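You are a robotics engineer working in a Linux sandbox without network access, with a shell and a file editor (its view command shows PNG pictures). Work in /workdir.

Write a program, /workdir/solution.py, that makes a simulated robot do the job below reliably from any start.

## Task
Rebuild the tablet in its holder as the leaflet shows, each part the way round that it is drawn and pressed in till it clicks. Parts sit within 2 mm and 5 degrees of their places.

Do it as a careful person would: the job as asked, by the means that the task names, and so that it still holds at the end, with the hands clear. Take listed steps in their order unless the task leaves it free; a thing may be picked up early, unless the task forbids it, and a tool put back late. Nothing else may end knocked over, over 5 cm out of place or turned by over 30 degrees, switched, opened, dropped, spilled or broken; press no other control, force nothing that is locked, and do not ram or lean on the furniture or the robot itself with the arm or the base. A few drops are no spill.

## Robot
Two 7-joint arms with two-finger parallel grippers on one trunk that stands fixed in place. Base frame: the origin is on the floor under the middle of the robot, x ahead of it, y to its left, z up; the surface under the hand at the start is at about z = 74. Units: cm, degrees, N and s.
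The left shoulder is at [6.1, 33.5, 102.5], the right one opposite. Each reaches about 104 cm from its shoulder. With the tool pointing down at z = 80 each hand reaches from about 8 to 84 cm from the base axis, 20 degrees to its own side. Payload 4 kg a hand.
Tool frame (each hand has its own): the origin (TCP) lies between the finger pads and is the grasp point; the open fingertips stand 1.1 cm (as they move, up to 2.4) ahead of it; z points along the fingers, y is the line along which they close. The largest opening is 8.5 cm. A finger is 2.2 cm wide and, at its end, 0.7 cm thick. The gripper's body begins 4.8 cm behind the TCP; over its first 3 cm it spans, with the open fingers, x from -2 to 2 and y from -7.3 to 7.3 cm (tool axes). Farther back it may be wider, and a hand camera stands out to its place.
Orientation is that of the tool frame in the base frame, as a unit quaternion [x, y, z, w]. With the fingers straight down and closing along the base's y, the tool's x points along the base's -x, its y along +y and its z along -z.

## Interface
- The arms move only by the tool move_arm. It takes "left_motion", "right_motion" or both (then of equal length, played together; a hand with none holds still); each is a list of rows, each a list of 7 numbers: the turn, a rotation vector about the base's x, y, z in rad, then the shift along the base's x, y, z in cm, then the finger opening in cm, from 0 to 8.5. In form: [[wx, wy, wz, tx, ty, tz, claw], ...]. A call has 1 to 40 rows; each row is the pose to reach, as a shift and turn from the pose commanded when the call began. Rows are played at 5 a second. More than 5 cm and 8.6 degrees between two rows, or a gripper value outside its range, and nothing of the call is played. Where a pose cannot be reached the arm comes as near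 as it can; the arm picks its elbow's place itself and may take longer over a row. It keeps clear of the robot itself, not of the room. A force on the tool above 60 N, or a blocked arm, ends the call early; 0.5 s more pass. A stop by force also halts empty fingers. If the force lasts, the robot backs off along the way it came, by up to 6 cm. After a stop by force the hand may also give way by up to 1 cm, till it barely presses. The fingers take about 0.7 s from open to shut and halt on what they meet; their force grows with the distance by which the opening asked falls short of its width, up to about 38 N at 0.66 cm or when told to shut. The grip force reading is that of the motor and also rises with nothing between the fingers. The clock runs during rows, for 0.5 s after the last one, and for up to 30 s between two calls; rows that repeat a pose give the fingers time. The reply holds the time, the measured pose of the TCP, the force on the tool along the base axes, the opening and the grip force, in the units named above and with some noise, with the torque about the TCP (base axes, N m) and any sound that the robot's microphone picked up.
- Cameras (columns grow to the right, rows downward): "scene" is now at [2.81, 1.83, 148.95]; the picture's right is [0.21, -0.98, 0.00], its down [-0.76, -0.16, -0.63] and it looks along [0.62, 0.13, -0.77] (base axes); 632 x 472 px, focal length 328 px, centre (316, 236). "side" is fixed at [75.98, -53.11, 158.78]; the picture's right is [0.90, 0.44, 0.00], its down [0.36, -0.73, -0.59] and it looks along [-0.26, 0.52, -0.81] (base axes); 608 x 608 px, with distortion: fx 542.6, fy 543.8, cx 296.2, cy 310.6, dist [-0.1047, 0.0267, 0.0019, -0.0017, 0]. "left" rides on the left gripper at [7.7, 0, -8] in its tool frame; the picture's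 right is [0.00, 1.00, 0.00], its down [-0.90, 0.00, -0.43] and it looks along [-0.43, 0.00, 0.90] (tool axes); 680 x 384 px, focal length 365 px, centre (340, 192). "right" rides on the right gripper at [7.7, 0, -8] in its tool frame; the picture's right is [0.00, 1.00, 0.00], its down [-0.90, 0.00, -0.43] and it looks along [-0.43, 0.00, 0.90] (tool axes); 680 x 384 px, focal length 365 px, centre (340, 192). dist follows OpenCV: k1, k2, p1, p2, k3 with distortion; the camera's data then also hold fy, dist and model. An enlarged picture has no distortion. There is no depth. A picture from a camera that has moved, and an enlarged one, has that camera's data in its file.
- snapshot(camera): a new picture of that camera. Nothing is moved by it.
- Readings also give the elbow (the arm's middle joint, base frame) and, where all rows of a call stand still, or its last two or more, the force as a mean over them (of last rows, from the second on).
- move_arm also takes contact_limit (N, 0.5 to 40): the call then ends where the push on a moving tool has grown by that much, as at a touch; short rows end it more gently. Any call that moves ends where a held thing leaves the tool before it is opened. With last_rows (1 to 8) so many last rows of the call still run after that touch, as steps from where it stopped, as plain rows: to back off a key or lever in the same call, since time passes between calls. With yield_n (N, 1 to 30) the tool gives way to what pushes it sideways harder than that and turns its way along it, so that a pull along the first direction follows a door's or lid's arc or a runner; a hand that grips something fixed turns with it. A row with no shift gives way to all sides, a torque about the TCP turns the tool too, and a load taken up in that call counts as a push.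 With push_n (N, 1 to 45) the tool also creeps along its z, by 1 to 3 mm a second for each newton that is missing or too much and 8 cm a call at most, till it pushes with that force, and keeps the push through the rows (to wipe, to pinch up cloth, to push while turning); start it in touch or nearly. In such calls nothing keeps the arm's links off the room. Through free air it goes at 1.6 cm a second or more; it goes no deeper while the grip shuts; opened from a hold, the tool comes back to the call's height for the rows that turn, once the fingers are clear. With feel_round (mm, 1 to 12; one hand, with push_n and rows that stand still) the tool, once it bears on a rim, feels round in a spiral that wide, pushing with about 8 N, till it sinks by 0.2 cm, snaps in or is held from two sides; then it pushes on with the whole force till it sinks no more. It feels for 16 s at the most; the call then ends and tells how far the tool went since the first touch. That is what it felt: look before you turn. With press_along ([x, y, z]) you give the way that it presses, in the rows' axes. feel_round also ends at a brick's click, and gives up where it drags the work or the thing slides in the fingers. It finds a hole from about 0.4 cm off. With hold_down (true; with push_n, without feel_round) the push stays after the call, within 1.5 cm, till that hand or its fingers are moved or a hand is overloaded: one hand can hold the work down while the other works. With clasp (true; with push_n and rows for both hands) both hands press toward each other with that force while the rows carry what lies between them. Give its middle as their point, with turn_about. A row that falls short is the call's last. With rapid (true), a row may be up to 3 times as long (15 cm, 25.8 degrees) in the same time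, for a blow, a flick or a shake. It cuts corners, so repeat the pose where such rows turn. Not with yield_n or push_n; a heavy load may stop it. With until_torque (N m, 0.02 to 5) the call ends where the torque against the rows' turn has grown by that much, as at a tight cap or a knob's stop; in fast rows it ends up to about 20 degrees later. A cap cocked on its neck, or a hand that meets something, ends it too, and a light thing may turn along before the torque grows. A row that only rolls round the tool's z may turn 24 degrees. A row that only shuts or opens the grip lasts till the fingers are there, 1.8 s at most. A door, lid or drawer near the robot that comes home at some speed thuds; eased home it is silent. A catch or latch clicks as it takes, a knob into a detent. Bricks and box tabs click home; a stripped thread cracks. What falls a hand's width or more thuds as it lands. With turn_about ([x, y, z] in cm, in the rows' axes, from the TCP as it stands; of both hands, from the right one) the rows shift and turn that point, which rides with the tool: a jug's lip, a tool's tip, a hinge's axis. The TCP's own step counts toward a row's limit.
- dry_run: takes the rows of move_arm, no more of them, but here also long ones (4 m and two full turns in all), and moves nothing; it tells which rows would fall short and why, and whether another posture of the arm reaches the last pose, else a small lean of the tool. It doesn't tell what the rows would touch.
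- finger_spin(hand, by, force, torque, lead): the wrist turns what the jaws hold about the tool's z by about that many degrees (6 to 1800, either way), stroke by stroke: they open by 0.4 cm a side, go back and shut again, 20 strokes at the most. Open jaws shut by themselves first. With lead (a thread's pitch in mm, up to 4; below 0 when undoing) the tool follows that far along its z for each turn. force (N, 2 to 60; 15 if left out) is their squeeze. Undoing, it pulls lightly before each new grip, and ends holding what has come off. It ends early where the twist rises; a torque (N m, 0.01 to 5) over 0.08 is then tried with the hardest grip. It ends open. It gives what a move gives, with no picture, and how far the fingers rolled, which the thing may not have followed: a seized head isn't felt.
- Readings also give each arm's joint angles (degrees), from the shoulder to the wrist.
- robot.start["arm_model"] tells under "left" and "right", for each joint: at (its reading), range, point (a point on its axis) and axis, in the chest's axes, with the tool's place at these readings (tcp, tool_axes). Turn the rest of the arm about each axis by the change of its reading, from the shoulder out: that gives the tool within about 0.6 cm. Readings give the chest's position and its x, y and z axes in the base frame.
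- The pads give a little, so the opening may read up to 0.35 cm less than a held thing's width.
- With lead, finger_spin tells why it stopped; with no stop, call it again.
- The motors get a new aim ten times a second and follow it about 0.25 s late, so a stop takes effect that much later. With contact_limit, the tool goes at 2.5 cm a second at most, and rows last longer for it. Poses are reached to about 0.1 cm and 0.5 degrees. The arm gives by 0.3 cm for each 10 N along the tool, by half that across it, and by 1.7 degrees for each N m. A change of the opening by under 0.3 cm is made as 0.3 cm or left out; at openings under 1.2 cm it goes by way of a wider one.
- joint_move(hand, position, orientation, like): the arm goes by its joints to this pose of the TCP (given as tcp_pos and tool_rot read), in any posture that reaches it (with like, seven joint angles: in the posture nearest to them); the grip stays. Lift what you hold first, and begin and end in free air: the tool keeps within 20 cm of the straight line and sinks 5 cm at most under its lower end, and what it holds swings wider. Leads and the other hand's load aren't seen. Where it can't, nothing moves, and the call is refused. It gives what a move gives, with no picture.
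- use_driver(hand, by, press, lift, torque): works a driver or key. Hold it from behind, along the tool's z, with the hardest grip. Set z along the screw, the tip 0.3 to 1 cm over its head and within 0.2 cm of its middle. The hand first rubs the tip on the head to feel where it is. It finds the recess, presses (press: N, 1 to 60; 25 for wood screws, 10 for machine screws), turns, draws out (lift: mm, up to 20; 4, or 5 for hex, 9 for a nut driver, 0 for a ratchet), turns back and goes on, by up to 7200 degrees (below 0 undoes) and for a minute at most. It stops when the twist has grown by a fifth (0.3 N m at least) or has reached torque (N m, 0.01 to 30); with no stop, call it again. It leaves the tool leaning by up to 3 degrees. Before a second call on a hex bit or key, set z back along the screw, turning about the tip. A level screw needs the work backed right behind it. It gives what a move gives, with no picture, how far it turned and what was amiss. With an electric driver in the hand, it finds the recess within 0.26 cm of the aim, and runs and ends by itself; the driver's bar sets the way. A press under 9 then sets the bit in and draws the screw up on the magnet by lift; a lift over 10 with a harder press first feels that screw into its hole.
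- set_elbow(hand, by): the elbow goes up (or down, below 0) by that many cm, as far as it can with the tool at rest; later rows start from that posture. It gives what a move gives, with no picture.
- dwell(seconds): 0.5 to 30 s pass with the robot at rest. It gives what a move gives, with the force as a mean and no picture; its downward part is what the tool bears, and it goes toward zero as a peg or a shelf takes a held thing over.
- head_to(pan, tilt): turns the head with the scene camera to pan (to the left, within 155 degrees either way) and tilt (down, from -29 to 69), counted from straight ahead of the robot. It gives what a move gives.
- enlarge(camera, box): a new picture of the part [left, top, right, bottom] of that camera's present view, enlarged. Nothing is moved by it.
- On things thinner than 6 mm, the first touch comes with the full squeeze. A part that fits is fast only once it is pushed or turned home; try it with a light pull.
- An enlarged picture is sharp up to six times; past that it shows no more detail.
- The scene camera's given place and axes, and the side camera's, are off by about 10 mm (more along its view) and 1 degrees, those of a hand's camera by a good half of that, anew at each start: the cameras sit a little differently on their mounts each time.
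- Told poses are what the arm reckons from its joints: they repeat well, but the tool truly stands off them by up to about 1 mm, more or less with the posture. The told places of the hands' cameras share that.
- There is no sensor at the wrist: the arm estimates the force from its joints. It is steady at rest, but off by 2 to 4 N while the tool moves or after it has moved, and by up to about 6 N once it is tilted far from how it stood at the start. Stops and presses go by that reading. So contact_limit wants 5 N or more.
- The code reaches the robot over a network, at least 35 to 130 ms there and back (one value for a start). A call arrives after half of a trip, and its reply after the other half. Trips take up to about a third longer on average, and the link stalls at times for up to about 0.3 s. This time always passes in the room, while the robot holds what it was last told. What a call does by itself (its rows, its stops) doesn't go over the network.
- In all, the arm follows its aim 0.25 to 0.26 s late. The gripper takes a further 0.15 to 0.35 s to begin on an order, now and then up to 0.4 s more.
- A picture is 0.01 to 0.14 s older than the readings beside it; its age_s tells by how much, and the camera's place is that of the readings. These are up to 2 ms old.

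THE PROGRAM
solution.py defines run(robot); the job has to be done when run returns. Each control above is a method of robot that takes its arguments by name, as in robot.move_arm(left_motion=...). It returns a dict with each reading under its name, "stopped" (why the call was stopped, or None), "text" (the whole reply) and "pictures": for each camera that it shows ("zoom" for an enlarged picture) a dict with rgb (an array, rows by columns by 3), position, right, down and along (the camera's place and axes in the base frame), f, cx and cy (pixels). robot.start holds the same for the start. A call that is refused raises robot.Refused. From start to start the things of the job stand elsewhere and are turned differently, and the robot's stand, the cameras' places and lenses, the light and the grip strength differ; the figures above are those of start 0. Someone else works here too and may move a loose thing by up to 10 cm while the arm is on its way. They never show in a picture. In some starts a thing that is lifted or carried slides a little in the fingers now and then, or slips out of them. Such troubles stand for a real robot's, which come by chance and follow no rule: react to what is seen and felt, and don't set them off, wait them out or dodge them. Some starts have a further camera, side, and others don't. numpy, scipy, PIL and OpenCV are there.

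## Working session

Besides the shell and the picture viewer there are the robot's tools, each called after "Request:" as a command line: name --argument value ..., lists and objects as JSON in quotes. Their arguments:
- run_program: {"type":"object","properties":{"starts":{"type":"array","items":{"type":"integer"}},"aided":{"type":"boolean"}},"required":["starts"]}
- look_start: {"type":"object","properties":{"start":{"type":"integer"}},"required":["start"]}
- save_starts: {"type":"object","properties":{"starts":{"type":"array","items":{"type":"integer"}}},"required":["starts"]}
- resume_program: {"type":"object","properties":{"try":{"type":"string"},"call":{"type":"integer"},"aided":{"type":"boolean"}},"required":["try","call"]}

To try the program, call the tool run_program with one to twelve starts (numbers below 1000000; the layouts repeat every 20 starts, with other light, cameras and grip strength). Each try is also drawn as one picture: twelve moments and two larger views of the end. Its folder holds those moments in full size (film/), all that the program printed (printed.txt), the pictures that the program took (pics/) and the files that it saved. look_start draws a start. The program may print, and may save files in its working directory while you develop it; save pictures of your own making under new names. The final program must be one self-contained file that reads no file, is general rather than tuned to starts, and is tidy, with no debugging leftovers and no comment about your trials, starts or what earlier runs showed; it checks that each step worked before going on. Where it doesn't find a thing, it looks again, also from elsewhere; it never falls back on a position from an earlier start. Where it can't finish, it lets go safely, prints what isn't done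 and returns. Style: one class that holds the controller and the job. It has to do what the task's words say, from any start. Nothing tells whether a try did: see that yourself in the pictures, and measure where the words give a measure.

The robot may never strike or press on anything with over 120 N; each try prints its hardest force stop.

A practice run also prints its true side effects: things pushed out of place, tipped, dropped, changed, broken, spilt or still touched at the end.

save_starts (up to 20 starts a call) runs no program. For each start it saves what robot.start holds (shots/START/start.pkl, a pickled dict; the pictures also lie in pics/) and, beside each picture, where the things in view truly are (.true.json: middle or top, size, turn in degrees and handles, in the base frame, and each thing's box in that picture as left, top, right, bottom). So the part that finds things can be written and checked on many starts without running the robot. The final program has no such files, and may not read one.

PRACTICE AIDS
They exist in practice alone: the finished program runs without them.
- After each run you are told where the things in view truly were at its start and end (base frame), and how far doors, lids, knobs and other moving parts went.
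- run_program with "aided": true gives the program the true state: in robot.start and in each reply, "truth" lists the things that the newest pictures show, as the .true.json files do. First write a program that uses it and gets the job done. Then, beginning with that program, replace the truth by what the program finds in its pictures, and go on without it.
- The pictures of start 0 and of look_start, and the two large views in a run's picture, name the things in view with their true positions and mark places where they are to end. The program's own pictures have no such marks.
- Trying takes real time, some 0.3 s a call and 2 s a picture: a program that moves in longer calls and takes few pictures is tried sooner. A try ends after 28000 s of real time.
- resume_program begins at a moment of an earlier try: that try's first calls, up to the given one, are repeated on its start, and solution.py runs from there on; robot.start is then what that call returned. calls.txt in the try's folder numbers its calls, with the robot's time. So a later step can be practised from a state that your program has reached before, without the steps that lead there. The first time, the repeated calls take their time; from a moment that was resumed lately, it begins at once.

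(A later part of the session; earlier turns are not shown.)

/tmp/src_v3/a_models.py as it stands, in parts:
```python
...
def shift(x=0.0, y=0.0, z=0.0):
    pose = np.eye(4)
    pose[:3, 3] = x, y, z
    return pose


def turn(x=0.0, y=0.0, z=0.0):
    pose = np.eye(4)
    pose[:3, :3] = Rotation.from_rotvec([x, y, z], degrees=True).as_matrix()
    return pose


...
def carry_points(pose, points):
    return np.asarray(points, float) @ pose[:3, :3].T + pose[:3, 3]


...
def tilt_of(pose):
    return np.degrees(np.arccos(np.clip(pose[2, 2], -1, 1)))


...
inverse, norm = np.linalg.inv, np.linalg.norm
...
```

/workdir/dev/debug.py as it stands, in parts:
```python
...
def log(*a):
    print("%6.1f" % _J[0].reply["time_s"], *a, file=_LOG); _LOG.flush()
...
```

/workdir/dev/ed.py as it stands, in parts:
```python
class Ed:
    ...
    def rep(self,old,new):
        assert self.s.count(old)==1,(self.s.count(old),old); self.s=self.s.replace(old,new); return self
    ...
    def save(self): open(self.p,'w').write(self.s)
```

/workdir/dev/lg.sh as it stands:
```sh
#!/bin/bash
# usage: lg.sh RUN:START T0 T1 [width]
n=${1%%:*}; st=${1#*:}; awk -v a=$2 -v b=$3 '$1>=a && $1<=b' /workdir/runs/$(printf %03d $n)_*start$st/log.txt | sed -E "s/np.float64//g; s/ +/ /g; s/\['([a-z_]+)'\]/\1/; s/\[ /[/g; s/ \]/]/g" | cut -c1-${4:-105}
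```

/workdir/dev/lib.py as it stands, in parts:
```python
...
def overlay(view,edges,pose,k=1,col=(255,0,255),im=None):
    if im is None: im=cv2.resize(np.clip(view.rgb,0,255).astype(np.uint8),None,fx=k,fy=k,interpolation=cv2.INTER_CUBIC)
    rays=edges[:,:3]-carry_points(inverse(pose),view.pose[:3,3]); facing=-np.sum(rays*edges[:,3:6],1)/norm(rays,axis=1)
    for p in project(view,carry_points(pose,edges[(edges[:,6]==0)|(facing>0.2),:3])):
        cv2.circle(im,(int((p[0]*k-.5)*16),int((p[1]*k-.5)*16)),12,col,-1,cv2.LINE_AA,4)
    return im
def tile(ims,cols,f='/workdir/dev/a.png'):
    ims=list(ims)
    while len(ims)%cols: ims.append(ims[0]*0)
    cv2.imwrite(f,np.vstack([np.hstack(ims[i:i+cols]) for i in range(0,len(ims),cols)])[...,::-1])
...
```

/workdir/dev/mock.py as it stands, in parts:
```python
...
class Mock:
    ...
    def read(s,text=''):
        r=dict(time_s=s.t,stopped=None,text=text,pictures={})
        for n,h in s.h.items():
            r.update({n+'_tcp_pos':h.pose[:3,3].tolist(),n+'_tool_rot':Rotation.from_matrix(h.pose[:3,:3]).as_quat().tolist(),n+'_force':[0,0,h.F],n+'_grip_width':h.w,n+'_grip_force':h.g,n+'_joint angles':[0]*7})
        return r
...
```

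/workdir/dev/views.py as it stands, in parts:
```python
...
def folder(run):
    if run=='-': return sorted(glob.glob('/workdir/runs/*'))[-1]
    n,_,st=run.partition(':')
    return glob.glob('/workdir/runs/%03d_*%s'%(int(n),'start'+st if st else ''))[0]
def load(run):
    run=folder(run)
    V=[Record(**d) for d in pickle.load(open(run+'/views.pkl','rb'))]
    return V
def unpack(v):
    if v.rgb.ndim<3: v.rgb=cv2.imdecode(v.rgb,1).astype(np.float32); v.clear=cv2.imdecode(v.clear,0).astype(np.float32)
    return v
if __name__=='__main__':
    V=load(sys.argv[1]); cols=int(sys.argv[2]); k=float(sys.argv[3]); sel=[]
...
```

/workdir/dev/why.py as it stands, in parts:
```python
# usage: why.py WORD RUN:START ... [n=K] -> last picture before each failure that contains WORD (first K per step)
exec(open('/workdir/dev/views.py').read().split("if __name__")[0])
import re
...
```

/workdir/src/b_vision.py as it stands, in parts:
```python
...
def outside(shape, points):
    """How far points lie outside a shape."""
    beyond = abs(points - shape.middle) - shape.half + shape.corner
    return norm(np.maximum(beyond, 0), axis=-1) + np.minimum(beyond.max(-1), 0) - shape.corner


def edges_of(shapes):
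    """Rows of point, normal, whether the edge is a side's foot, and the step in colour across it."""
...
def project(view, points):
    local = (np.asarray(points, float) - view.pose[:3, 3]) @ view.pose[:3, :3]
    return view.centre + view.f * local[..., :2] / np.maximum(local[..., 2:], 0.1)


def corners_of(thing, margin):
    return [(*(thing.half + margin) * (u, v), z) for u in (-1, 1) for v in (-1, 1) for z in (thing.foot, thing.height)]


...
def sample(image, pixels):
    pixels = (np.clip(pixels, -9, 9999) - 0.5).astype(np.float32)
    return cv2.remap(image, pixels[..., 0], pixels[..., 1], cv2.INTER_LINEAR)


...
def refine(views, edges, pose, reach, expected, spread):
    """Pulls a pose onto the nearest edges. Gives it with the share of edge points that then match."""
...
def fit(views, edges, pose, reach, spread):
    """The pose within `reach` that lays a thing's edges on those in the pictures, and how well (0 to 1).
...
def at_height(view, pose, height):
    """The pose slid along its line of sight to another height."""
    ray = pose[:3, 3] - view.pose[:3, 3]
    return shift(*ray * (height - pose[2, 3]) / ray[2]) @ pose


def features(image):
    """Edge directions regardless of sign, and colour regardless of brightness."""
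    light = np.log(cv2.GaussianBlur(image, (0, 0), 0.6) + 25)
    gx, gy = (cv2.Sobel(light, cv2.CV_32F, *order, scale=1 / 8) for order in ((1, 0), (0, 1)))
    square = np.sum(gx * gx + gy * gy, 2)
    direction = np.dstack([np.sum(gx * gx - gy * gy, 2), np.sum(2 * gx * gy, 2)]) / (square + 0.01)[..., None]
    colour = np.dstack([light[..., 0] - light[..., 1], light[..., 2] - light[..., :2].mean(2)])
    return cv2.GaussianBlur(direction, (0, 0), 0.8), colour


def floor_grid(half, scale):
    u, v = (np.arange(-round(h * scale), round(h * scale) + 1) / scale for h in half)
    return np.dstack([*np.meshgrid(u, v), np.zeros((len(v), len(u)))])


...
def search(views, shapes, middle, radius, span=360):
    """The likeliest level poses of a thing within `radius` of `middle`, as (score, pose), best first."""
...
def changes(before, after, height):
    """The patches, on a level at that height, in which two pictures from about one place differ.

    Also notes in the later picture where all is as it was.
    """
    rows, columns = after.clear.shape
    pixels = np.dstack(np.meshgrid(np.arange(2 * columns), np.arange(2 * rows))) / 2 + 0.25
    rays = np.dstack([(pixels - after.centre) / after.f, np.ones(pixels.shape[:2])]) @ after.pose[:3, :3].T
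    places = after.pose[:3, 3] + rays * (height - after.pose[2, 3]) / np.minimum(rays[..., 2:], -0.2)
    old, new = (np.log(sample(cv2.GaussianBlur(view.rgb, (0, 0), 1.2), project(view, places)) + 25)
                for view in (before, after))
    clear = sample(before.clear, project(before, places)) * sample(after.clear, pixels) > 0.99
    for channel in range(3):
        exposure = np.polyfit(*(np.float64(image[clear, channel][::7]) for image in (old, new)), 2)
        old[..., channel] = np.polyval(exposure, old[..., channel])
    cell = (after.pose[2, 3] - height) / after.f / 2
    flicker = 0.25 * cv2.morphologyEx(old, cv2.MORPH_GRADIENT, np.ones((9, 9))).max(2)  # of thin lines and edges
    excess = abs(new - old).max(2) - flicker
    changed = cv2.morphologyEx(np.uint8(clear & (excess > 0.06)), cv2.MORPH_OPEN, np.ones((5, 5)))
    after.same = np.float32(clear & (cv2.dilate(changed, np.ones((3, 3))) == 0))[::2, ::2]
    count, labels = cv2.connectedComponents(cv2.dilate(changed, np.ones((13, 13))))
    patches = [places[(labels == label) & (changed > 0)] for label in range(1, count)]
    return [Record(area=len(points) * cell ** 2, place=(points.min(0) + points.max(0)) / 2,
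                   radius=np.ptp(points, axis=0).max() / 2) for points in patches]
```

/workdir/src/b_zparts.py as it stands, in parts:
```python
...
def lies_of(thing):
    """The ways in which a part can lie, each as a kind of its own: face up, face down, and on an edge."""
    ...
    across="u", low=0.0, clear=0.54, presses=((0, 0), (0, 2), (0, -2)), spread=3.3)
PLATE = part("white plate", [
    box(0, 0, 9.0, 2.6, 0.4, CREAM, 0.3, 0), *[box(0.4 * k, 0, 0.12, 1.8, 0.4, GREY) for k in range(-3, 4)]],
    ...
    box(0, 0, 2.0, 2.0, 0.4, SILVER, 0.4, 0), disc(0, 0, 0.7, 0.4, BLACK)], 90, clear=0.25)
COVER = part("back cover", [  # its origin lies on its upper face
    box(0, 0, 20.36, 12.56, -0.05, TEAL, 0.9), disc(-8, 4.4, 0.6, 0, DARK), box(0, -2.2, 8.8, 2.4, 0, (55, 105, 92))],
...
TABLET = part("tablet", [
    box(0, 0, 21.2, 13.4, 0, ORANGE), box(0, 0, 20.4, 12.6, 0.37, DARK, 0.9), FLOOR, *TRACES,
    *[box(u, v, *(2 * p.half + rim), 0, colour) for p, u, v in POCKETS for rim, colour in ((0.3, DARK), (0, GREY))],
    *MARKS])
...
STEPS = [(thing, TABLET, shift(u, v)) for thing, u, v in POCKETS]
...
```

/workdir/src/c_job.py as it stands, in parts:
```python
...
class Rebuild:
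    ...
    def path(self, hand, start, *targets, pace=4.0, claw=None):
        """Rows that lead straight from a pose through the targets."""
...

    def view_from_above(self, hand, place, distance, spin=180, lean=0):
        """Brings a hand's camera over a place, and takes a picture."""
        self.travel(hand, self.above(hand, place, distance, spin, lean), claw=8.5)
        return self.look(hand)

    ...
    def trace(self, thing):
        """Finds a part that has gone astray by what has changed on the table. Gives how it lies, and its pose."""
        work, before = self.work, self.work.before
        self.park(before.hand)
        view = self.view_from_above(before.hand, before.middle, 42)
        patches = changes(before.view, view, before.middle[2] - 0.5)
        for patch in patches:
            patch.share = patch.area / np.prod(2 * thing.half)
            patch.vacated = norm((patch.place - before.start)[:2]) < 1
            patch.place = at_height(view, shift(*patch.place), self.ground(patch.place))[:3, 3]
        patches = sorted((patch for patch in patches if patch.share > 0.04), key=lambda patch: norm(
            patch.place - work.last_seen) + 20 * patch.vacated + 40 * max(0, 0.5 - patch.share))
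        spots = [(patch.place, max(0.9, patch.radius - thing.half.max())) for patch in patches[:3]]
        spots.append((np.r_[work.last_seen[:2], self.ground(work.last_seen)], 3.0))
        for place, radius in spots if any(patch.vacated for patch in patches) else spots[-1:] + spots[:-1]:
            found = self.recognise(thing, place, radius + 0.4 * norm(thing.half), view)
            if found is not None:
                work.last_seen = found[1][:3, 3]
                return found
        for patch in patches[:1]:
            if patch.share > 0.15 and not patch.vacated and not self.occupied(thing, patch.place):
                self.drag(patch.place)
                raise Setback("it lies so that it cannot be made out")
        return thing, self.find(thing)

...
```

View /workdir/dev/a.png

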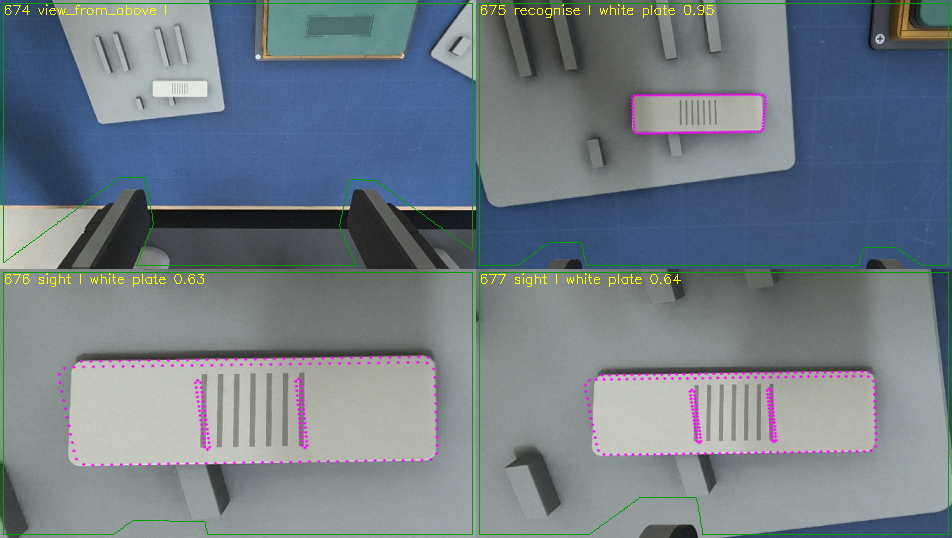

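```bash
cd /workdir && for t in "12 2985.2" "14 746.1" "14 4187.4" "14 4363.8"; do set -- $t; dev/lg.sh 30:$1 $(python3 -c "print($2-9, $2+0.1)") 120 | grep -v " lie " | tail -6; echo; done
```

```text
2977.6 press l err [0.5 -0.33 2.37] F [-5.5 1.7 31.] w 0.0 31.1 q [28 56 -2 63 2 59 -31]
2979.6 press l err [0.62 -0.4 2.77] F [-6.3 1.8 36.6] w 0.0 31.2 q [28 56 -2 63 2 59 -31]
2981.5 press l err [0.75 -0.47 3.16] F [-4.3 1.5 41.3] w 0.0 31.0 q [28 56 -2 64 2 58 -31]
2983.5 press l err [0.82 -0.54 3.55] F [-5. 2. 47.3] w 0.0 30.9 q [28 56 -2 64 2 58 -31]
2985.2 !! play the left arm stopped: stopped in row 6 (left hand): the force on the tool passed its limit at 60 N (the r
2985.2 press l err [0. 0. 0.] F [-2.1 -0.5 -1.3] w 0.0 30.7 q [29 57 -2 63 2 60 -31]

 741.5 refresh r tablet [-0.03 0.01 -0.02 0.01] holder [-0.05 -0.04 0.22] match 0.99
 741.5 CHECK [0.11 -0.04 0. -0.18] match 0.82
 742.8 press r err [-0.02 0.01 0.03] F [0.1 1. 0.7] w 0.0 32.4 q [13 63 -40 51 36 76 45]
 744.5 press r err [0.02 -0.09 -0.02] F [0.6 0.9 1.3] w 0.0 33.5 q [13 66 -39 53 37 71 44]
 746.1 !! play the right arm stopped: stopped in row 4 (right hand): the force on the tool passed its limit at 60 N (the
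 746.1 press r err [0. 0. 0.] F [1.9 0. 2.1] w 0.0 32.1 q [13 66 -38 54 37 71 44]

4181.0 press r err [0.33 0.11 1.6] F [0.4 1. 22.8] w 0.0 31.5 q [51 64 53 66 -50 71 0]
4182.1 press r err [0.4 0.15 1.99] F [0.1 1. 28.1] w 0.0 31.2 q [51 64 53 66 -50 71 0]
4184.1 press r err [0.48 0.21 2.34] F [-0.9 0.4 33.9] w 0.0 30.9 q [51 64 53 66 -50 70 0]
4186.1 press r err [0.56 0.26 2.73] F [-1.5 -0.3 40.3] w 0.0 31.1 q [51 64 53 67 -50 70 0]
4187.4 !! play the right arm stopped: stopped in row 4 (right hand): the force on the tool passed its limit at 60 N (the
4187.4 press r err [0. 0. 0.] F [-1.2 1.7 5.4] w 0.0 30.7 q [51 63 52 66 -49 70 0]

4356.6 press r err [0.35 0.24 1.93] F [-3.3 -0.8 26.9] w 0.0 31.0 q [22 57 -15 64 14 60 -36]
4358.6 press r err [0.46 0.32 2.34] F [-3.2 -0.2 30.2] w 0.0 31.1 q [22 57 -15 65 14 59 -37]
4360.5 press r err [0.57 0.37 2.72] F [-3.9 -0.7 36.7] w 0.0 31.0 q [22 57 -15 65 14 58 -37]
4362.5 press r err [0.7 0.43 3.12] F [-4.4 -1.7 41.2] w 0.0 30.9 q [22 57 -15 65 14 58 -37]
4363.8 !! play the right arm stopped: stopped in row 4 (right hand): the force on the tool passed its limit at 60 N (the
4363.8 press r err [0. 0. 0.] F [-0.8 0.3 3.5] w 0.0 31.0 q [22 56 -15 65 14 58 -36]
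```

```bash
cd /workdir && ls runs/030_start14 | head -30 | tr '\n' ' '; grep -il "hardest" runs/030_start1[24]/*.txt; grep -h -i "hardest" runs/030_start1[24]/*.txt | head -3 | cut -c1-300;  dev/lg.sh 30:14 700 760 130 | grep -v " lie \|view_from\|lift\|park" | tail -22
```

```text
calls.txt film film.png log.txt pics printed.txt solution.py state00.pkl state01.pkl state02.pkl state03.pkl state04.pkl state05.pkl state06.pkl state07.pkl state08.pkl state09.pkl state10.pkl state11.pkl state12.pkl state13.pkl state14.pkl state15.pkl state16.pkl views.pkl  734.6 slid [0. -0. 0. 0. -0. -0.01] match 1.00 w 2.01
 734.6 refresh r tablet [-0.01 -0.05 0. 0.21] holder [-0.01 -0.05 0.21] match 0.98
 736.0 set_down r err [-0.01 -0.07 0.04] F [1.3 0.7 1.3] w 2.01 18.9 q [13 66 -40 53 38 72 44]
 737.5 set_down r err [-0.02 -0.08 0.01] F [0.9 -0.2 1.6] w 2.01 19.4 q [13 66 -39 54 38 71 44]
 738.9 release r err [-0.02 -0.07 0.02] F [0.9 -0.2 0.6] w 2.38 0.2 q [13 66 -39 54 38 71 44]
 741.5 hover r err [-0.02 -0.08 0.05] F [1. 0.8 1.5] w 0.0 32.5 q [13 63 -40 51 36 76 45]
 741.5 refresh r tablet [-0.03 0.01 -0.02 0.01] holder [-0.05 -0.04 0.22] match 0.99
 741.5 CHECK [0.11 -0.04 0. -0.18] match 0.82
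 742.8 press r err [-0.02 0.01 0.03] F [0.1 1. 0.7] w 0.0 32.4 q [13 63 -40 51 36 76 45]
 744.5 press r err [0.02 -0.09 -0.02] F [0.6 0.9 1.3] w 0.0 33.5 q [13 66 -39 53 37 71 44]
 746.1 !! play the right arm stopped: stopped in row 4 (right hand): the force on the tool passed its limit at 60 N (the readings 
 746.1 press r err [0. 0. 0.] F [1.9 0. 2.1] w 0.0 32.1 q [13 66 -38 54 37 71 44]
 747.5 PRESS clicks 2 of 3
 748.5 press r err [0.03 -0.01 0.08] F [1.6 1.1 1.7] w 0.0 33.2 q [13 63 -39 51 35 75 46]
 750.0 press r err [0.06 -0.02 0.05] F [1.1 1.3 0.4] w 0.0 32.9 q [13 66 -38 53 36 71 45]
 751.4 press r err [0.1 0.06 0.36] F [-0.8 -0.6 6.3] w 0.0 31.1 q [13 66 -38 54 36 70 45]
 752.6 press r err [0.18 0.09 0.75] F [-1.5 -1.2 11.3] w 0.0 31.2 q [13 66 -38 54 36 70 45]
 753.8 press r err [0.26 0.14 1.13] F [-1.4 -1.2 16.2] w 0.0 30.3 q [13 66 -38 54 36 69 45]
 754.9 press r err [0.35 0.19 1.52] F [-2.4 -0.8 21.3] w 0.0 30.8 q [13 65 -38 55 36 69 44]
 756.1 press r err [0.44 0.22 1.91] F [-0.6 0.2 25.1] w 0.0 31.0 q [12 65 -38 56 36 68 44]
 758.0 press r err [0.51 0.26 2.29] F [-1.4 -0.5 30.8] w 0.0 30.5 q [12 65 -38 56 36 68 44]
 760.0 press r err [0.61 0.29 2.68] F [-1.4 -0.6 35.9] w 0.0 31.2 q [12 65 -37 56 36 67 44]
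```

```bash
cd /workdir && cat dev/ed.py dev/lib.py | cut -c1-220; cat dev/recs.py | cut -c1-220; cp -r src /tmp/src_v3b
```

```text
class Ed:
    def __init__(self,p): self.p=p; self.s=open(p).read()
    def rep(self,old,new):
        assert self.s.count(old)==1,(self.s.count(old),old); self.s=self.s.replace(old,new); return self
    def between(self,a,b,new):
        i=self.s.index(a); j=self.s.index(b,i); self.s=self.s[:i]+new+self.s[j:]; return self
    def save(self): open(self.p,'w').write(self.s)
import pickle, json, glob, time, sys, os
src=''.join(open(f).read() for f in sorted(glob.glob('/workdir/src/[ab]_*.py')))
exec(compile(src,'src','exec'))
np.set_printoptions(precision=3,suppress=True,linewidth=200)
def mkview(p,c=np.zeros(6),hide=True):
    R=np.array([p['right'],p['down'],p['along']],float).T; u,_,vt=np.linalg.svd(R)
    T=np.eye(4); T[:3,:3]=u@vt; T[:3,3]=p['position']; T=T@from_vector(np.r_[c[:3],np.degrees(c[3:])])
    clear=np.zeros(p['rgb'].shape[:2],np.float32); clear[3:-3,3:-3]=1
    if hide and p['f']<370: clear[240:,:245]=0; clear[240:,435:]=0
    return Record(rgb=p['rgb'].astype(np.float32),pose=T,f=p['f'],centre=np.array([p['cx'],p['cy']]),clear=clear)
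def overlay(view,edges,pose,k=1,col=(255,0,255),im=None):
    if im is None: im=cv2.resize(np.clip(view.rgb,0,255).astype(np.uint8),None,fx=k,fy=k,interpolation=cv2.INTER_CUBIC)
    rays=edges[:,:3]-carry_points(inverse(pose),view.pose[:3,3]); facing=-np.sum(rays*edges[:,3:6],1)/norm(rays,axis=1)
    for p in project(view,carry_points(pose,edges[(edges[:,6]==0)|(facing>0.2),:3])):
        cv2.circle(im,(int((p[0]*k-.5)*16),int((p[1]*k-.5)*16)),12,col,-1,cv2.LINE_AA,4)
    return im
def tile(ims,cols,f='/workdir/dev/a.png'):
    ims=list(ims)
    while len(ims)%cols: ims.append(ims[0]*0)
    cv2.imwrite(f,np.vstack([np.hstack(ims[i:i+cols]) for i in range(0,len(ims),cols)])[...,::-1])
cL=np.load('/workdir/dev/cam0_left.npy'); cR=np.load('/workdir/dev/cam0_right.npy')
import sys,re,glob,numpy as np
T=[];F=[];M=[]
for d in sorted(glob.glob('/workdir/runs/%03d_*'%int(sys.argv[1]))):
    C=[];seen=set()
    for l in open(d+'/log.txt'):
        w=l.split()
        if ' STEP ' in l: step=w[2]; name=' '.join(w[3:-2])
        elif len(w)>2 and w[1]=='lie':
            p=[float(x) for x in re.search(r'\[(.*)\]',l)[1].split()]; C.append((w[2],float(w[3]),float(w[4]),float(w[6]),int(w[7]),p))
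        elif 'RECOGNISE' in l:
            tr=eval(l.split('truth')[1]); ok=[c for c in C if c[4]]
            q=lambda c:c[1]+c[2]+.25*(c[0]=='UP')
            near=lambda c:[t for t in tr if np.hypot(t[0][0]-c[5][0],t[0][1]-c[5][1])<1.0]
            fmt=lambda c:'%s#%s %s %s %.2f %.2f n%.2f'%(d.split('start')[1],step,name[:9],c[0],c[1],c[2],c[3])
            if tr:
                b=max(ok,key=q) if ok else None
                if b and q(b)>1.15:
                    s=fmt(b)+(' t%d'%near(b)[0][2] if near(b) else ''); key=(step,b[0],bool(near(b)),round(b[5][0]),round(b[5][1]))
                    if key not in seen: (T if near(b) else F).append((b[1],s)); seen.add(key)
                if not(b and q(b)>1.15 and near(b)):
                    g=[c for c in C if near(c)]
                    if g and ('m',step) not in seen: c=max(g,key=q); M.append((0,fmt(c)+' t%d ok%d'%(near(c)[0][2],c[4]))); seen.add(('m',step))
            C=[]
print('TRUE',len(T),'lowest:'); print(' | '.join(s for _,s in sorted(T)[:28]))
print('wrong lie:',' | '.join(s for _,s in T if ('UP' in s and int(s.split(' t')[-1])>50) or ('DOWN' in s and int(s.split(' t')[-1])<130) or ('EDGE' in s and abs(int(s.split(' t')[-1])-90)>40)))
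print('FALSE'); print(' | '.join(s for _,s in sorted(F)))
print('MISSED'); print(' | '.join(s for _,s in M))
```

```bash
cd /workdir && python3 - <<'E'
import sys; sys.path.insert(0,'dev')
from ed import Ed
e=Ed('src/b_vision.py')
e.rep('''def features(image):''','''def best_of(fits):
    return max(fits, key=lambda entry: entry[1])


def locate(views, thing, guess, heights):
    """The pose and match of a thing, perhaps tilted, at any of some heights, from a guess in the first picture."""
    first, edges, top = views[0], thing.edges, shift(z=thing.shapes[0].top)

    def at(pose, height):
        return at_height(first, pose @ top, height + top[2, 3]) @ inverse(top)

    guess = best_of(fit([first], edges, at(guess, height), 0.4, [1, 1, 0, 0, 0, 4]) for height in heights[1::3])[0]
    starts = [at(guess, height) for height in heights]
    level, match = best_of(refine(views, edges, start, 0.9, start, [1, 1, 1, 0, 0, 4]) for start in starts)
    tilts = [(u, v) for u in (-22, 0, 22) for v in (-22, 0, 22) if match < 0.9]
    return best_of([(level, match + 0.08)] + [
        fit(views, edges, level @ top @ turn(*tilt) @ inverse(top), 0.5, [1, 1, 1, 12, 12, 5]) for tilt in tilts])


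def markings(views, thing, pose):
    """How well the markings on a part's face match at a pose (0 to 1)."""
    return refine(views, thing.edges[len(edges_of(thing.shapes[:1])):], pose, 0.1, pose, np.zeros(6))[1]


def stands_out(view, thing, pose):
    """Whether a face of a thing's plain colour lies at a pose and differs from what is on all four sides of it."""
    def colour(middle, half):
        points = carry_points(pose @ shift(*middle, thing.height), floor_grid(half, 20))
        return np.log(sample(view.rgb, project(view, points)).mean((0, 1)) + 25)

    inside = colour((0, 0), 0.6 * thing.half)
    steps = [abs(colour(way * (thing.half + 0.12), 0.6 * thing.half * abs(way[::-1])) - inside).max()
             for way in np.array([(1, 0), (0, 1), (-1, 0), (0, -1)])]
    return min(steps), np.ptp(inside - np.log(np.add(thing.shapes[0].colour, 25)))


def features(image):''')
e.rep('''    for channel in range(3):
        exposure = np.polyfit(*(np.float64(image[clear, channel][::7]) for image in (old, new)), 2)
        old[..., channel] = np.polyval(exposure, old[..., channel])
''','''    white = np.log(240 + 25)
    fair = clear & (np.maximum(old, new).max(2) < white)
    for channel in range(3):
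        exposure = np.polyfit(*(np.float64(image[fair, channel][::7]) for image in (old, new)), 2)
        ceiling = min(white, np.polyval(exposure, white))
        old[..., channel] = np.minimum(np.polyval(exposure, old[..., channel]), ceiling)
        new[..., channel] = np.minimum(new[..., channel], ceiling)
''')
e.save()
E
cat > dev/t8.py <<'E'
# offline test of recognition on stored views: usage t8.py RUN:START ...
exec(open('/workdir/dev/views.py').read().split("if __name__")[0])
P={p.name:p for p,_,_ in STEPS}
out=[]
for run in sys.argv[1:]:
    V=load(run); seen=set()
    floor=pickle.load(open(folder(run)+'/state01.pkl','rb'))['holder'][2,3]
    for i,v in enumerate(V[:-3]):
        w=v.tag.split(' ',3)
        if w[1]!='recognise' or w[3] in ('back cover','white plate'): continue
        thing=P[w[3]]; n=w[3].split()
        tr=[t for t in v.truth if n[0] in t['name'] and n[-1] in t['name']]
        second=[u for u in V[i+1:i+4] if u.tag.split(' ',3)[1:]==['sight',w[2],w[3]] and u.t-v.t<8]
        ray=v.pose[:3,:3]@np.r_[(np.array([340,192])-v.centre)/v.f,1]
        place=v.pose[:3,3]+ray*(floor-1-v.pose[2,3])/ray[2]
        key=(w[3],)+tuple(np.round(place[:2]/1.5))+tuple(round(t['tilt']/10) for t in tr)
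        if key in seen or not second: continue
        seen.add(key); second=max(second,key=lambda u:norm(u.pose[:3,3]-v.pose[:3,3]))
        views=[unpack(v),unpack(second)]; radius=max(1.0,192/v.f*27-1.2*norm(thing.half)); t0=time.time(); rows=[]
        for lie in lies_of(thing):
            kind="UP" if lie is thing else "EDGE" if lie.height>thing.height else "DOWN"
            for score,guess in search(views[:1],lie.shapes,place,radius,lie.span)[:2]:
                if score<0.25: continue
                pose,match=locate(views,lie,guess,floor+np.arange(-2.1,0.9,0.4))
                c=carry_points(pose,(0,0,lie.height/2))
                near=[t for t in tr if np.hypot(*(c[:2]-t['centre'][:2]))<0.6]
                extra=(markings(views,thing,pose),0) if lie is thing else stands_out(v,lie,pose)
                cover=sample(views[1].clear,project(views[1],c[None,None]))[0,0]
                rows.append(dict(run=run,i=i,name=w[3],kind=kind,score=score,match=match,extra=extra,tilt=tilt_of(pose),z=c[2],cover=cover,low=carry_points(pose,corners_of(lie,0))[:,2].min()-floor,truth=near and near[0],any=tr,xy=c[:2]))
        out+=rows; print(run,i,w[3],'%.1fs'%(time.time()-t0),flush=True)
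        for u in views: u.rgb=cv2.imencode('.jpg',u.rgb.astype(np.uint8),[1,99])[1]; u.clear=cv2.imencode('.png',u.clear.astype(np.uint8))[1]
pickle.dump(out,open('/tmp/t8_%s.pkl'%sys.argv[1].replace(':','_'),'wb'))
E
(OMP_NUM_THREADS=1 python3 dev/t8.py 30:4 30:11 31:20 > /tmp/t8a.log 2>&1 &) ; OMP_NUM_THREADS=1 timeout 560 python3 dev/t8.py 30:12 30:14 31:39 > /tmp/t8b.log 2>&1; tail -n 3 /tmp/t8a.log /tmp/t8b.log; wc -l /tmp/t8?.log
```

```text
==> /tmp/t8a.log <==
31:20 99 card reader 7.1s
31:20 108 card reader 4.0s
31:20 125 card reader 9.1s

==> /tmp/t8b.log <==
31:39 97 small camera 0.7s
31:39 105 small camera 1.9s
31:39 142 card reader 5.8s
  57 /tmp/t8a.log
  68 /tmp/t8b.log
 125 total
```

```bash
cd /workdir && cat > dev/t8r.py <<'E'
import pickle,glob,numpy as np,itertools
R=[r for f in sorted(glob.glob('/tmp/t8_*.pkl')) for r in pickle.load(open(f,'rb'))]
def kind(t): return 'UP' if t['tilt']<50 else 'DOWN' if t['tilt']>130 else 'EDGE'
def ok(r):
    if r['match']<0.68 or not -2.25<r['low']<1: return False
    return r['extra'][0]>0.45 if r['kind']=='UP' else r['extra'][0]>0.07 and r['extra'][1]<0.4
q=lambda r:r['score']+r['match']+0.3*(r['kind']=='UP')
f=lambda r:'%s s%.2f m%.2f e%.2f/%.2f t%d low%.1f'%(r['kind'],r['score'],r['match'],*r['extra'],r['tilt'],r['low'])
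n=0;errs=[]
for (run,i,name),g in itertools.groupby(R,key=lambda r:(r['run'],r['i'],r['name'])):
    g=list(g); good=[r for r in g if ok(r)]; b=max(good,key=q) if good else None
    right=[r for r in g if r['truth'] and kind(r['truth'])==r['kind']]
    if b and b in right:
        n+=1; t=b['truth']['tilt']; t={'UP':t,'DOWN':180-t,'EDGE':abs(90-t)}[b['kind']]
        errs.append((round(b['z']-b['truth']['centre'][2],1),int(b['tilt']),t)); continue
    print(run,i,name[:9],'| got',b and f(b)+(' T%d'%b['truth']['tilt'] if b['truth'] else ' FALSE'),'| right',right and f(max(right,key=q))+' T%d c%d'%(right[0]['truth']['tilt'],right[0]['cover']),'' if right else [t['tilt'] for t in g[0]['any']])
print(n,'right; z/tilt errors:',[(float(a),b,c) for a,b,c in errs if abs(a)>0.25 or abs(b-c)>7])
up=[r for r in R if r['kind']=='UP' and r['truth']]
print('marks up  ',sorted(round(float(r['extra'][0]),2) for r in up if r['truth']['tilt']<50 and r['match']>.68)[:25])
print('marks else',sorted((round(float(r['extra'][0]),2),r['name'][:7]) for r in up if r['truth']['tilt']>=50)[-8:])
E
python3 dev/t8r.py
```

```text
30:12 291 antenna | got None | right [] [90]
30:12 299 antenna | got None | right [] [90]
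30:12 310 antenna | got None | right [] [90]
30:12 318 antenna | got None | right [] [90]
30:12 327 antenna | got None | right [] [90]
30:12 410 loudspeak | got UP s0.48 m0.71 e0.59/0.00 t0 low-0.4 FALSE | right EDGE s0.69 m0.97 e0.09/0.08 t0 low-2.8 T90 c1 
30:12 416 loudspeak | got UP s0.47 m0.90 e0.80/0.00 t0 low-0.7 FALSE | right EDGE s0.66 m0.93 e0.05/0.08 t0 low-2.8 T90 c1 
30:14 277 small cam | got None | right [] [180]
31:39 85 small cam | got None | right DOWN s0.77 m1.01 e0.27/0.44 t0 low-0.1 T180 c1 
30:4 272 loudspeak | got EDGE s0.53 m0.86 e0.21/0.08 t0 low-1.2 T31 | right UP s0.75 m0.83 e0.87/0.00 t26 low-2.5 T31 c1 
30:4 363 camera wi | got None | right UP s0.84 m0.94 e0.77/0.00 t0 low1.6 T0 c1 
30:11 71 small shi | got EDGE s0.52 m0.82 e0.12/0.07 t0 low-2.0 FALSE | right UP s0.50 m0.66 e0.41/0.00 t0 low-1.5 T44 c1 
30:11 85 small shi | got DOWN s0.46 m0.70 e0.08/0.05 t0 low0.2 FALSE | right UP s0.63 m0.61 e0.22/0.00 t0 low-1.7 T37 c1 
30:11 113 small shi | got EDGE s0.57 m0.73 e0.15/0.08 t0 low-1.9 FALSE | right UP s0.54 m0.63 e0.29/0.00 t0 low-1.7 T42 c1 
30:11 127 large cam | got DOWN s0.85 m0.99 e0.97/0.02 t12 low0.1 FALSE | right [] [0]
30:11 138 large cam | got DOWN s0.64 m1.07 e0.10/0.08 t0 low-0.5 FALSE | right [] [0]
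30:11 200 small cam | got None | right [] [0]
30:11 206 small cam | got None | right [] [0]
30:11 300 vibration | got DOWN s0.45 m0.93 e0.10/0.01 t0 low0.7 FALSE | right [] [90]
30:11 301 vibration | got None | right [] [90]
30:11 302 vibration | got None | right [] [90]
30:11 309 vibration | got DOWN s0.56 m0.91 e0.09/0.08 t0 low0.4 FALSE | right [] [90]
30:11 319 vibration | got EDGE s0.67 m0.82 e0.32/0.31 t28 low-0.6 FALSE | right [] [90]
30:11 455 headphone | got None | right [] [90]
30:11 461 headphone | got EDGE s0.53 m0.94 e0.07/0.38 t0 low1.0 FALSE | right [] [90]
30:11 477 headphone | got UP s0.28 m0.70 e0.55/0.00 t0 low0.7 FALSE | right [] [90]
30:11 489 headphone | got UP s0.27 m0.78 e0.50/0.00 t0 low0.8 FALSE | right [] [90]
30:11 549 loudspeak | got EDGE s0.77 m1.00 e0.30/0.02 t0 low0.9 FALSE | right [] [0, 0]
30:11 564 loudspeak | got UP s0.55 m0.93 e0.83/0.00 t0 low-0.9 FALSE | right [] [0, 0]
30:11 571 loudspeak | got UP s0.56 m0.94 e0.78/0.00 t0 low-2.2 FALSE | right [] [0, 0]
30:11 732 camera wi | got DOWN s0.78 m0.80 e0.43/0.01 t18 low-1.2 FALSE | right UP s0.70 m0.73 e0.66/0.00 t27 low-2.3 T34 c1 
30:11 772 camera wi | got None | right [] [35]
31:20 99 card read | got EDGE s0.73 m0.88 e0.08/0.02 t0 low-1.6 FALSE | right [] [0]
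31:20 108 card read | got None | right [] [0]
31:20 125 card read | got DOWN s0.47 m0.91 e0.10/0.13 t0 low-1.2 FALSE | right [] [0]
90 right; z/tilt errors: [(0.1, 0, 10), (0.2, 0, 10), (-0.0, 14, 0), (0.1, 30, 38), (-0.2, 29, 40), (0.3, 0, 7), (0.4, 0, 0), (0.3, 0, 6), (0.3, 2, 0), (0.5, 0, 0), (-0.2, 36, 44), (0.3, 0, 7), (0.3, 0, 0), (-0.7, 0, 34), (-0.6, 22, 36)]
marks up   [0.46, 0.48, 0.52, 0.66, 0.66, 0.67, 0.69, 0.7, 0.72, 0.73, 0.77, 0.77, 0.77, 0.77, 0.78, 0.78, 0.81, 0.82, 0.83, 0.84, 0.85, 0.85, 0.86, 0.87, 0.88]
marks else [(0.14, 'card re'), (0.14, 'small c'), (0.16, 'loudspe'), (0.19, 'loudspe'), (0.19, 'wide sh'), (0.2, 'card re'), (0.34, 'headpho'), (0.41, 'wide sh')]
```

```bash
cd /workdir && cat > dev/t8n.py <<'E'
# adds change evidence to t8 results
exec(open('/workdir/dev/views.py').read().split("if __name__")[0])
P={p.name:p for p,_,_ in STEPS}
for f in glob.glob('/tmp/t8_*.pkl'):
    R=pickle.load(open(f,'rb')); run=None; cache={}
    for r in R:
        if r['run']!=run: run=r['run']; V=load(run); floor=pickle.load(open(folder(run)+'/state01.pkl','rb'))['holder'][2,3]
        j=max(k for k in range(r['i']) if 'view_from_above' in V[k].tag)
        if cache.get('key')!=(run,j):
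            b=min(k for k in range(j+1) if 'view_from_above' in V[k].tag and norm(V[k].pose[:3,3]-V[j].pose[:3,3])<0.4)
            a=Record(**vars(V[j])); pt=changes(unpack(Record(**vars(V[b]))),unpack(a),floor-0.5); cache=dict(key=(run,j),a=a)
        a=cache['a']; pts=np.r_[r['xy'],r['z']+0.2]+floor_grid((0.25,0.25),8)
        r['new']=float(sample(a.clear*(1-a.same),project(a,pts)).mean())
        hold=pickle.load(open(folder(run)+'/state01.pkl','rb'))['holder']
        r['in']=outside(TABLET.shapes[0],carry_points(inverse(hold),np.r_[r['xy'],76])[:2])<-0.4
    pickle.dump(R,open(f,'wb'))
E
python3 dev/t8n.py; python3 - <<'E'
s=open('/workdir/dev/t8r.py').read()
s=s.replace("""    if r['match']<0.68 or not -2.25<r['low']<1: return False
    return r['extra'][0]>0.45 if r['kind']=='UP' else r['extra'][0]>0.07 and r['extra'][1]<0.4""","""    if r['match']<0.68 or r['low']<(-0.4 if r['in'] else -2.6): return False
    if r['kind']=='UP': return r['extra'][0]>0.45 and r['score']>0.4 and (r['new']>0.3 or not r['in'])
    return r['extra'][0]>0.04 and r['extra'][1]<0.55 and r['new']>0.4""").replace("low%.1f'%","low%.1f n%.1f'%").replace("r['tilt'],r['low'])","r['tilt'],r['low'],r['new'])")
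s+='''
print('steps true',sorted(round(float(r['extra'][0]),2) for r in R if r['kind']!='UP' and r['truth'] and kind(r['truth'])==r['kind'] and r['match']>.8)[:20])
'''
open('/workdir/dev/t8r.py','w').write(s)
E
python3 dev/t8r.py | grep -v "got None | right \[\]"
```

```text
30:12 410 loudspeak | got None | right EDGE s0.69 m0.97 e0.09/0.08 t0 low-2.8 n1.0 T90 c1 
30:12 416 loudspeak | got UP s0.51 m0.78 e0.61/0.00 t0 low0.6 n0.0 FALSE | right EDGE s0.66 m0.93 e0.05/0.08 t0 low-2.8 n1.0 T90 c1 
30:11 71 small shi | got EDGE s0.52 m0.74 e0.21/0.12 t20 low-2.5 n1.0 FALSE | right UP s0.50 m0.66 e0.41/0.00 t0 low-1.5 n1.0 T44 c1 
30:11 85 small shi | got DOWN s0.46 m0.70 e0.08/0.05 t0 low0.2 n0.7 FALSE | right UP s0.63 m0.61 e0.22/0.00 t0 low-1.7 n0.9 T37 c1 
30:11 113 small shi | got DOWN s0.54 m0.77 e0.05/0.04 t0 low-1.7 n1.0 T42 | right UP s0.54 m0.63 e0.29/0.00 t0 low-1.7 n1.0 T42 c1 
94 right; z/tilt errors: [(0.1, 0, 10), (0.2, 0, 10), (-0.0, 14, 0), (0.1, 30, 38), (-0.2, 29, 40), (0.3, 0, 7), (0.4, 0, 0), (0.3, 0, 6), (0.3, 2, 0), (0.5, 0, 0), (-1.2, 26, 31), (0.3, 0, 0), (-0.2, 36, 44), (0.3, 0, 7), (0.3, 0, 0), (-0.7, 0, 34), (-0.8, 27, 34), (-0.6, 22, 36)]
marks up   [0.46, 0.48, 0.52, 0.66, 0.66, 0.67, 0.69, 0.7, 0.72, 0.73, 0.77, 0.77, 0.77, 0.77, 0.78, 0.78, 0.81, 0.82, 0.83, 0.84, 0.85, 0.85, 0.86, 0.87, 0.88]
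marks else [(0.14, 'card re'), (0.14, 'small c'), (0.16, 'loudspe'), (0.19, 'loudspe'), (0.19, 'wide sh'), (0.2, 'card re'), (0.34, 'headpho'), (0.41, 'wide sh')]
steps true [0.05, 0.09, 0.27, 0.3, 0.3, 0.32, 0.35, 0.39, 0.45, 0.47, 0.47, 0.51, 0.51, 0.57, 0.57, 1.0, 1.13, 1.14, 1.14, 1.14]
```

```bash
cd /workdir && cat > /tmp/t9.py <<'E'
exec(open('/workdir/dev/views.py').read().split("if __name__")[0])
P={p.name:p for p,_,_ in STEPS}; D={}
for run in ['29:%d'%s for s in (1,2,3,5,6,7,8)]+['31:%d'%s for s in (9,29,36,37,38,40)]:
    for v in load(run):
        w=v.tag.split(' ',3)
        if w[1]=='sight' and hasattr(v,'best') and v.best[2]>0.55:
            t=P[w[3]]; unpack(v); D.setdefault(t.name,[]).append((round(float(markings([v],t,v.best[1])),2),round(float(v.best[2]),2))); v.rgb=v.clear=None
for k,x in D.items(): print(k,len(x),sorted(x)[:4],'min match',min(m for _,m in x))
E
python3 /tmp/t9.py; python3 - <<'E'
import pickle
s=pickle.load(open('/workdir/shots/0/start.pkl','rb')); print([j['range'] for j in s['arm_model']['left']['joints']] if 'joints' in s['arm_model']['left'] else s['arm_model']['left'])
E
```

```text
main board 52 [(0.86, 0.9), (0.89, 0.91), (0.89, 0.92), (0.9, 0.91)] min match 0.86
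wide shield 58 [(0.78, 0.88), (0.97, 0.98), (1.0, 0.66), (1.0, 0.71)] min match 0.66
small shield 62 [(0.59, 0.81), (0.72, 0.66), (0.75, 0.73), (0.78, 0.95)] min match 0.66
large camera 60 [(0.66, 0.83), (0.66, 0.86), (0.78, 0.87), (0.78, 0.89)] min match 0.79
small camera 52 [(0.62, 0.8), (0.66, 0.82), (0.68, 0.82), (0.68, 0.83)] min match 0.76
vibration motor 52 [(0.71, 0.9), (0.92, 0.82), (1.0, 0.95), (1.0, 0.95)] min match 0.82
card reader 65 [(0.91, 0.96), (0.93, 0.96), (0.93, 0.98), (0.94, 0.82)] min match 0.82
antenna 57 [(0.64, 0.74), (0.64, 0.88), (0.65, 0.77), (0.71, 0.9)] min match 0.74
charging board 65 [(0.55, 0.57), (0.55, 0.59), (0.58, 0.6), (0.59, 0.59)] min match 0.56
headphone socket 56 [(0.78, 0.84), (1.0, 0.87), (1.0, 0.87), (1.0, 0.91)] min match 0.84
loudspeaker 106 [(0.63, 0.83), (0.89, 0.9), (0.91, 0.86), (0.93, 0.8)] min match 0.77
battery 104 [(0.68, 0.8), (0.74, 0.85), (0.92, 0.94), (0.94, 0.87)] min match 0.79
back cover 129 [(0.91, 0.9), (0.99, 0.98), (0.99, 0.99), (0.99, 0.99)] min match 0.9
white plate 52 [(0.73, 0.84), (0.91, 0.95), (0.98, 0.81), (1.0, 0.91)] min match 0.81
camera window 59 [(0.26, 0.67), (0.43, 0.62), (0.48, 0.9), (0.53, 0.77)] min match 0.62
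{'at': [8.14, 20.13, -29.92, 79.44, 9.94, 83.05, 142.26], 'range': [[-175.0, 175.0], [-126.0, 126.0], [-175.0, 175.0], [2.0, 145.0], [-175.0, 175.0], [-117.0, 117.0], [-175.0, 175.0]], 'point': [[6.0, 33.0, -12.84], [6.08, 33.53, 0.0], [13.33, 33.14, 19.75], [20.12, 31.61, 39.62], [36.11, 18.44, 37.2], [44.42, 11.99, 35.92], [44.4, 11.98, 19.17]], 'axis': [[0.0, 0.0, -1.0], [0.1415, 0.9899, 0.0], [0.3406, -0.0487, 0.9389], [0.5863, 0.7917, -0.1716], [0.785, -0.6075, -0.1212], [0.612, 0.7909, -0.0002], [-0.0002, -0.0001, -1.0]], 'slides': [False, False, False, False, False, False, False], 'tcp': [44.4, 11.97, 4.97], 'tool_axes': [[-1.0, -0.0001, 0.0002], [-0.0001, 1.0, -0.0001], [-0.0002, -0.0001, -1.0]]}
```

```bash
cd /workdir && cat > /tmp/t9.py <<'E'
exec(open('/workdir/dev/views.py').read().split("if __name__")[0])
P={p.name:p for p,_,_ in STEPS}; ims=[]
for run in ['29:%d'%s for s in (1,2,3,5,6,7,8)]+['31:%d'%s for s in (9,29,36,37,38,40)]:
    n=0
    for v in load(run):
        w=v.tag.split(' ',3)
        if w[1]=='sight' and hasattr(v,'best') and (w[3]=='charging board' and v.best[2]<0.62 and n<1 or w[3]=='camera window' and v.best[2]<0.68 or 'shield' in w[3] and v.best[2]<0.67):
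            n+=w[3][0:2]=='ch'; unpack(v); im=cv2.resize(v.rgb.astype(np.uint8),None,fx=.6,fy=.6,interpolation=cv2.INTER_AREA); overlay(v,v.best[0],v.best[1],.6,im=im); cv2.putText(im,run+' '+v.tag[:14]+' %.2f'%v.best[2],(3,14),0,0.45,(255,255,0),1); ims.append(im)
print(len(ims)); tile(ims[:12],3)
E
python3 /tmp/t9.py
```

```text
10
```

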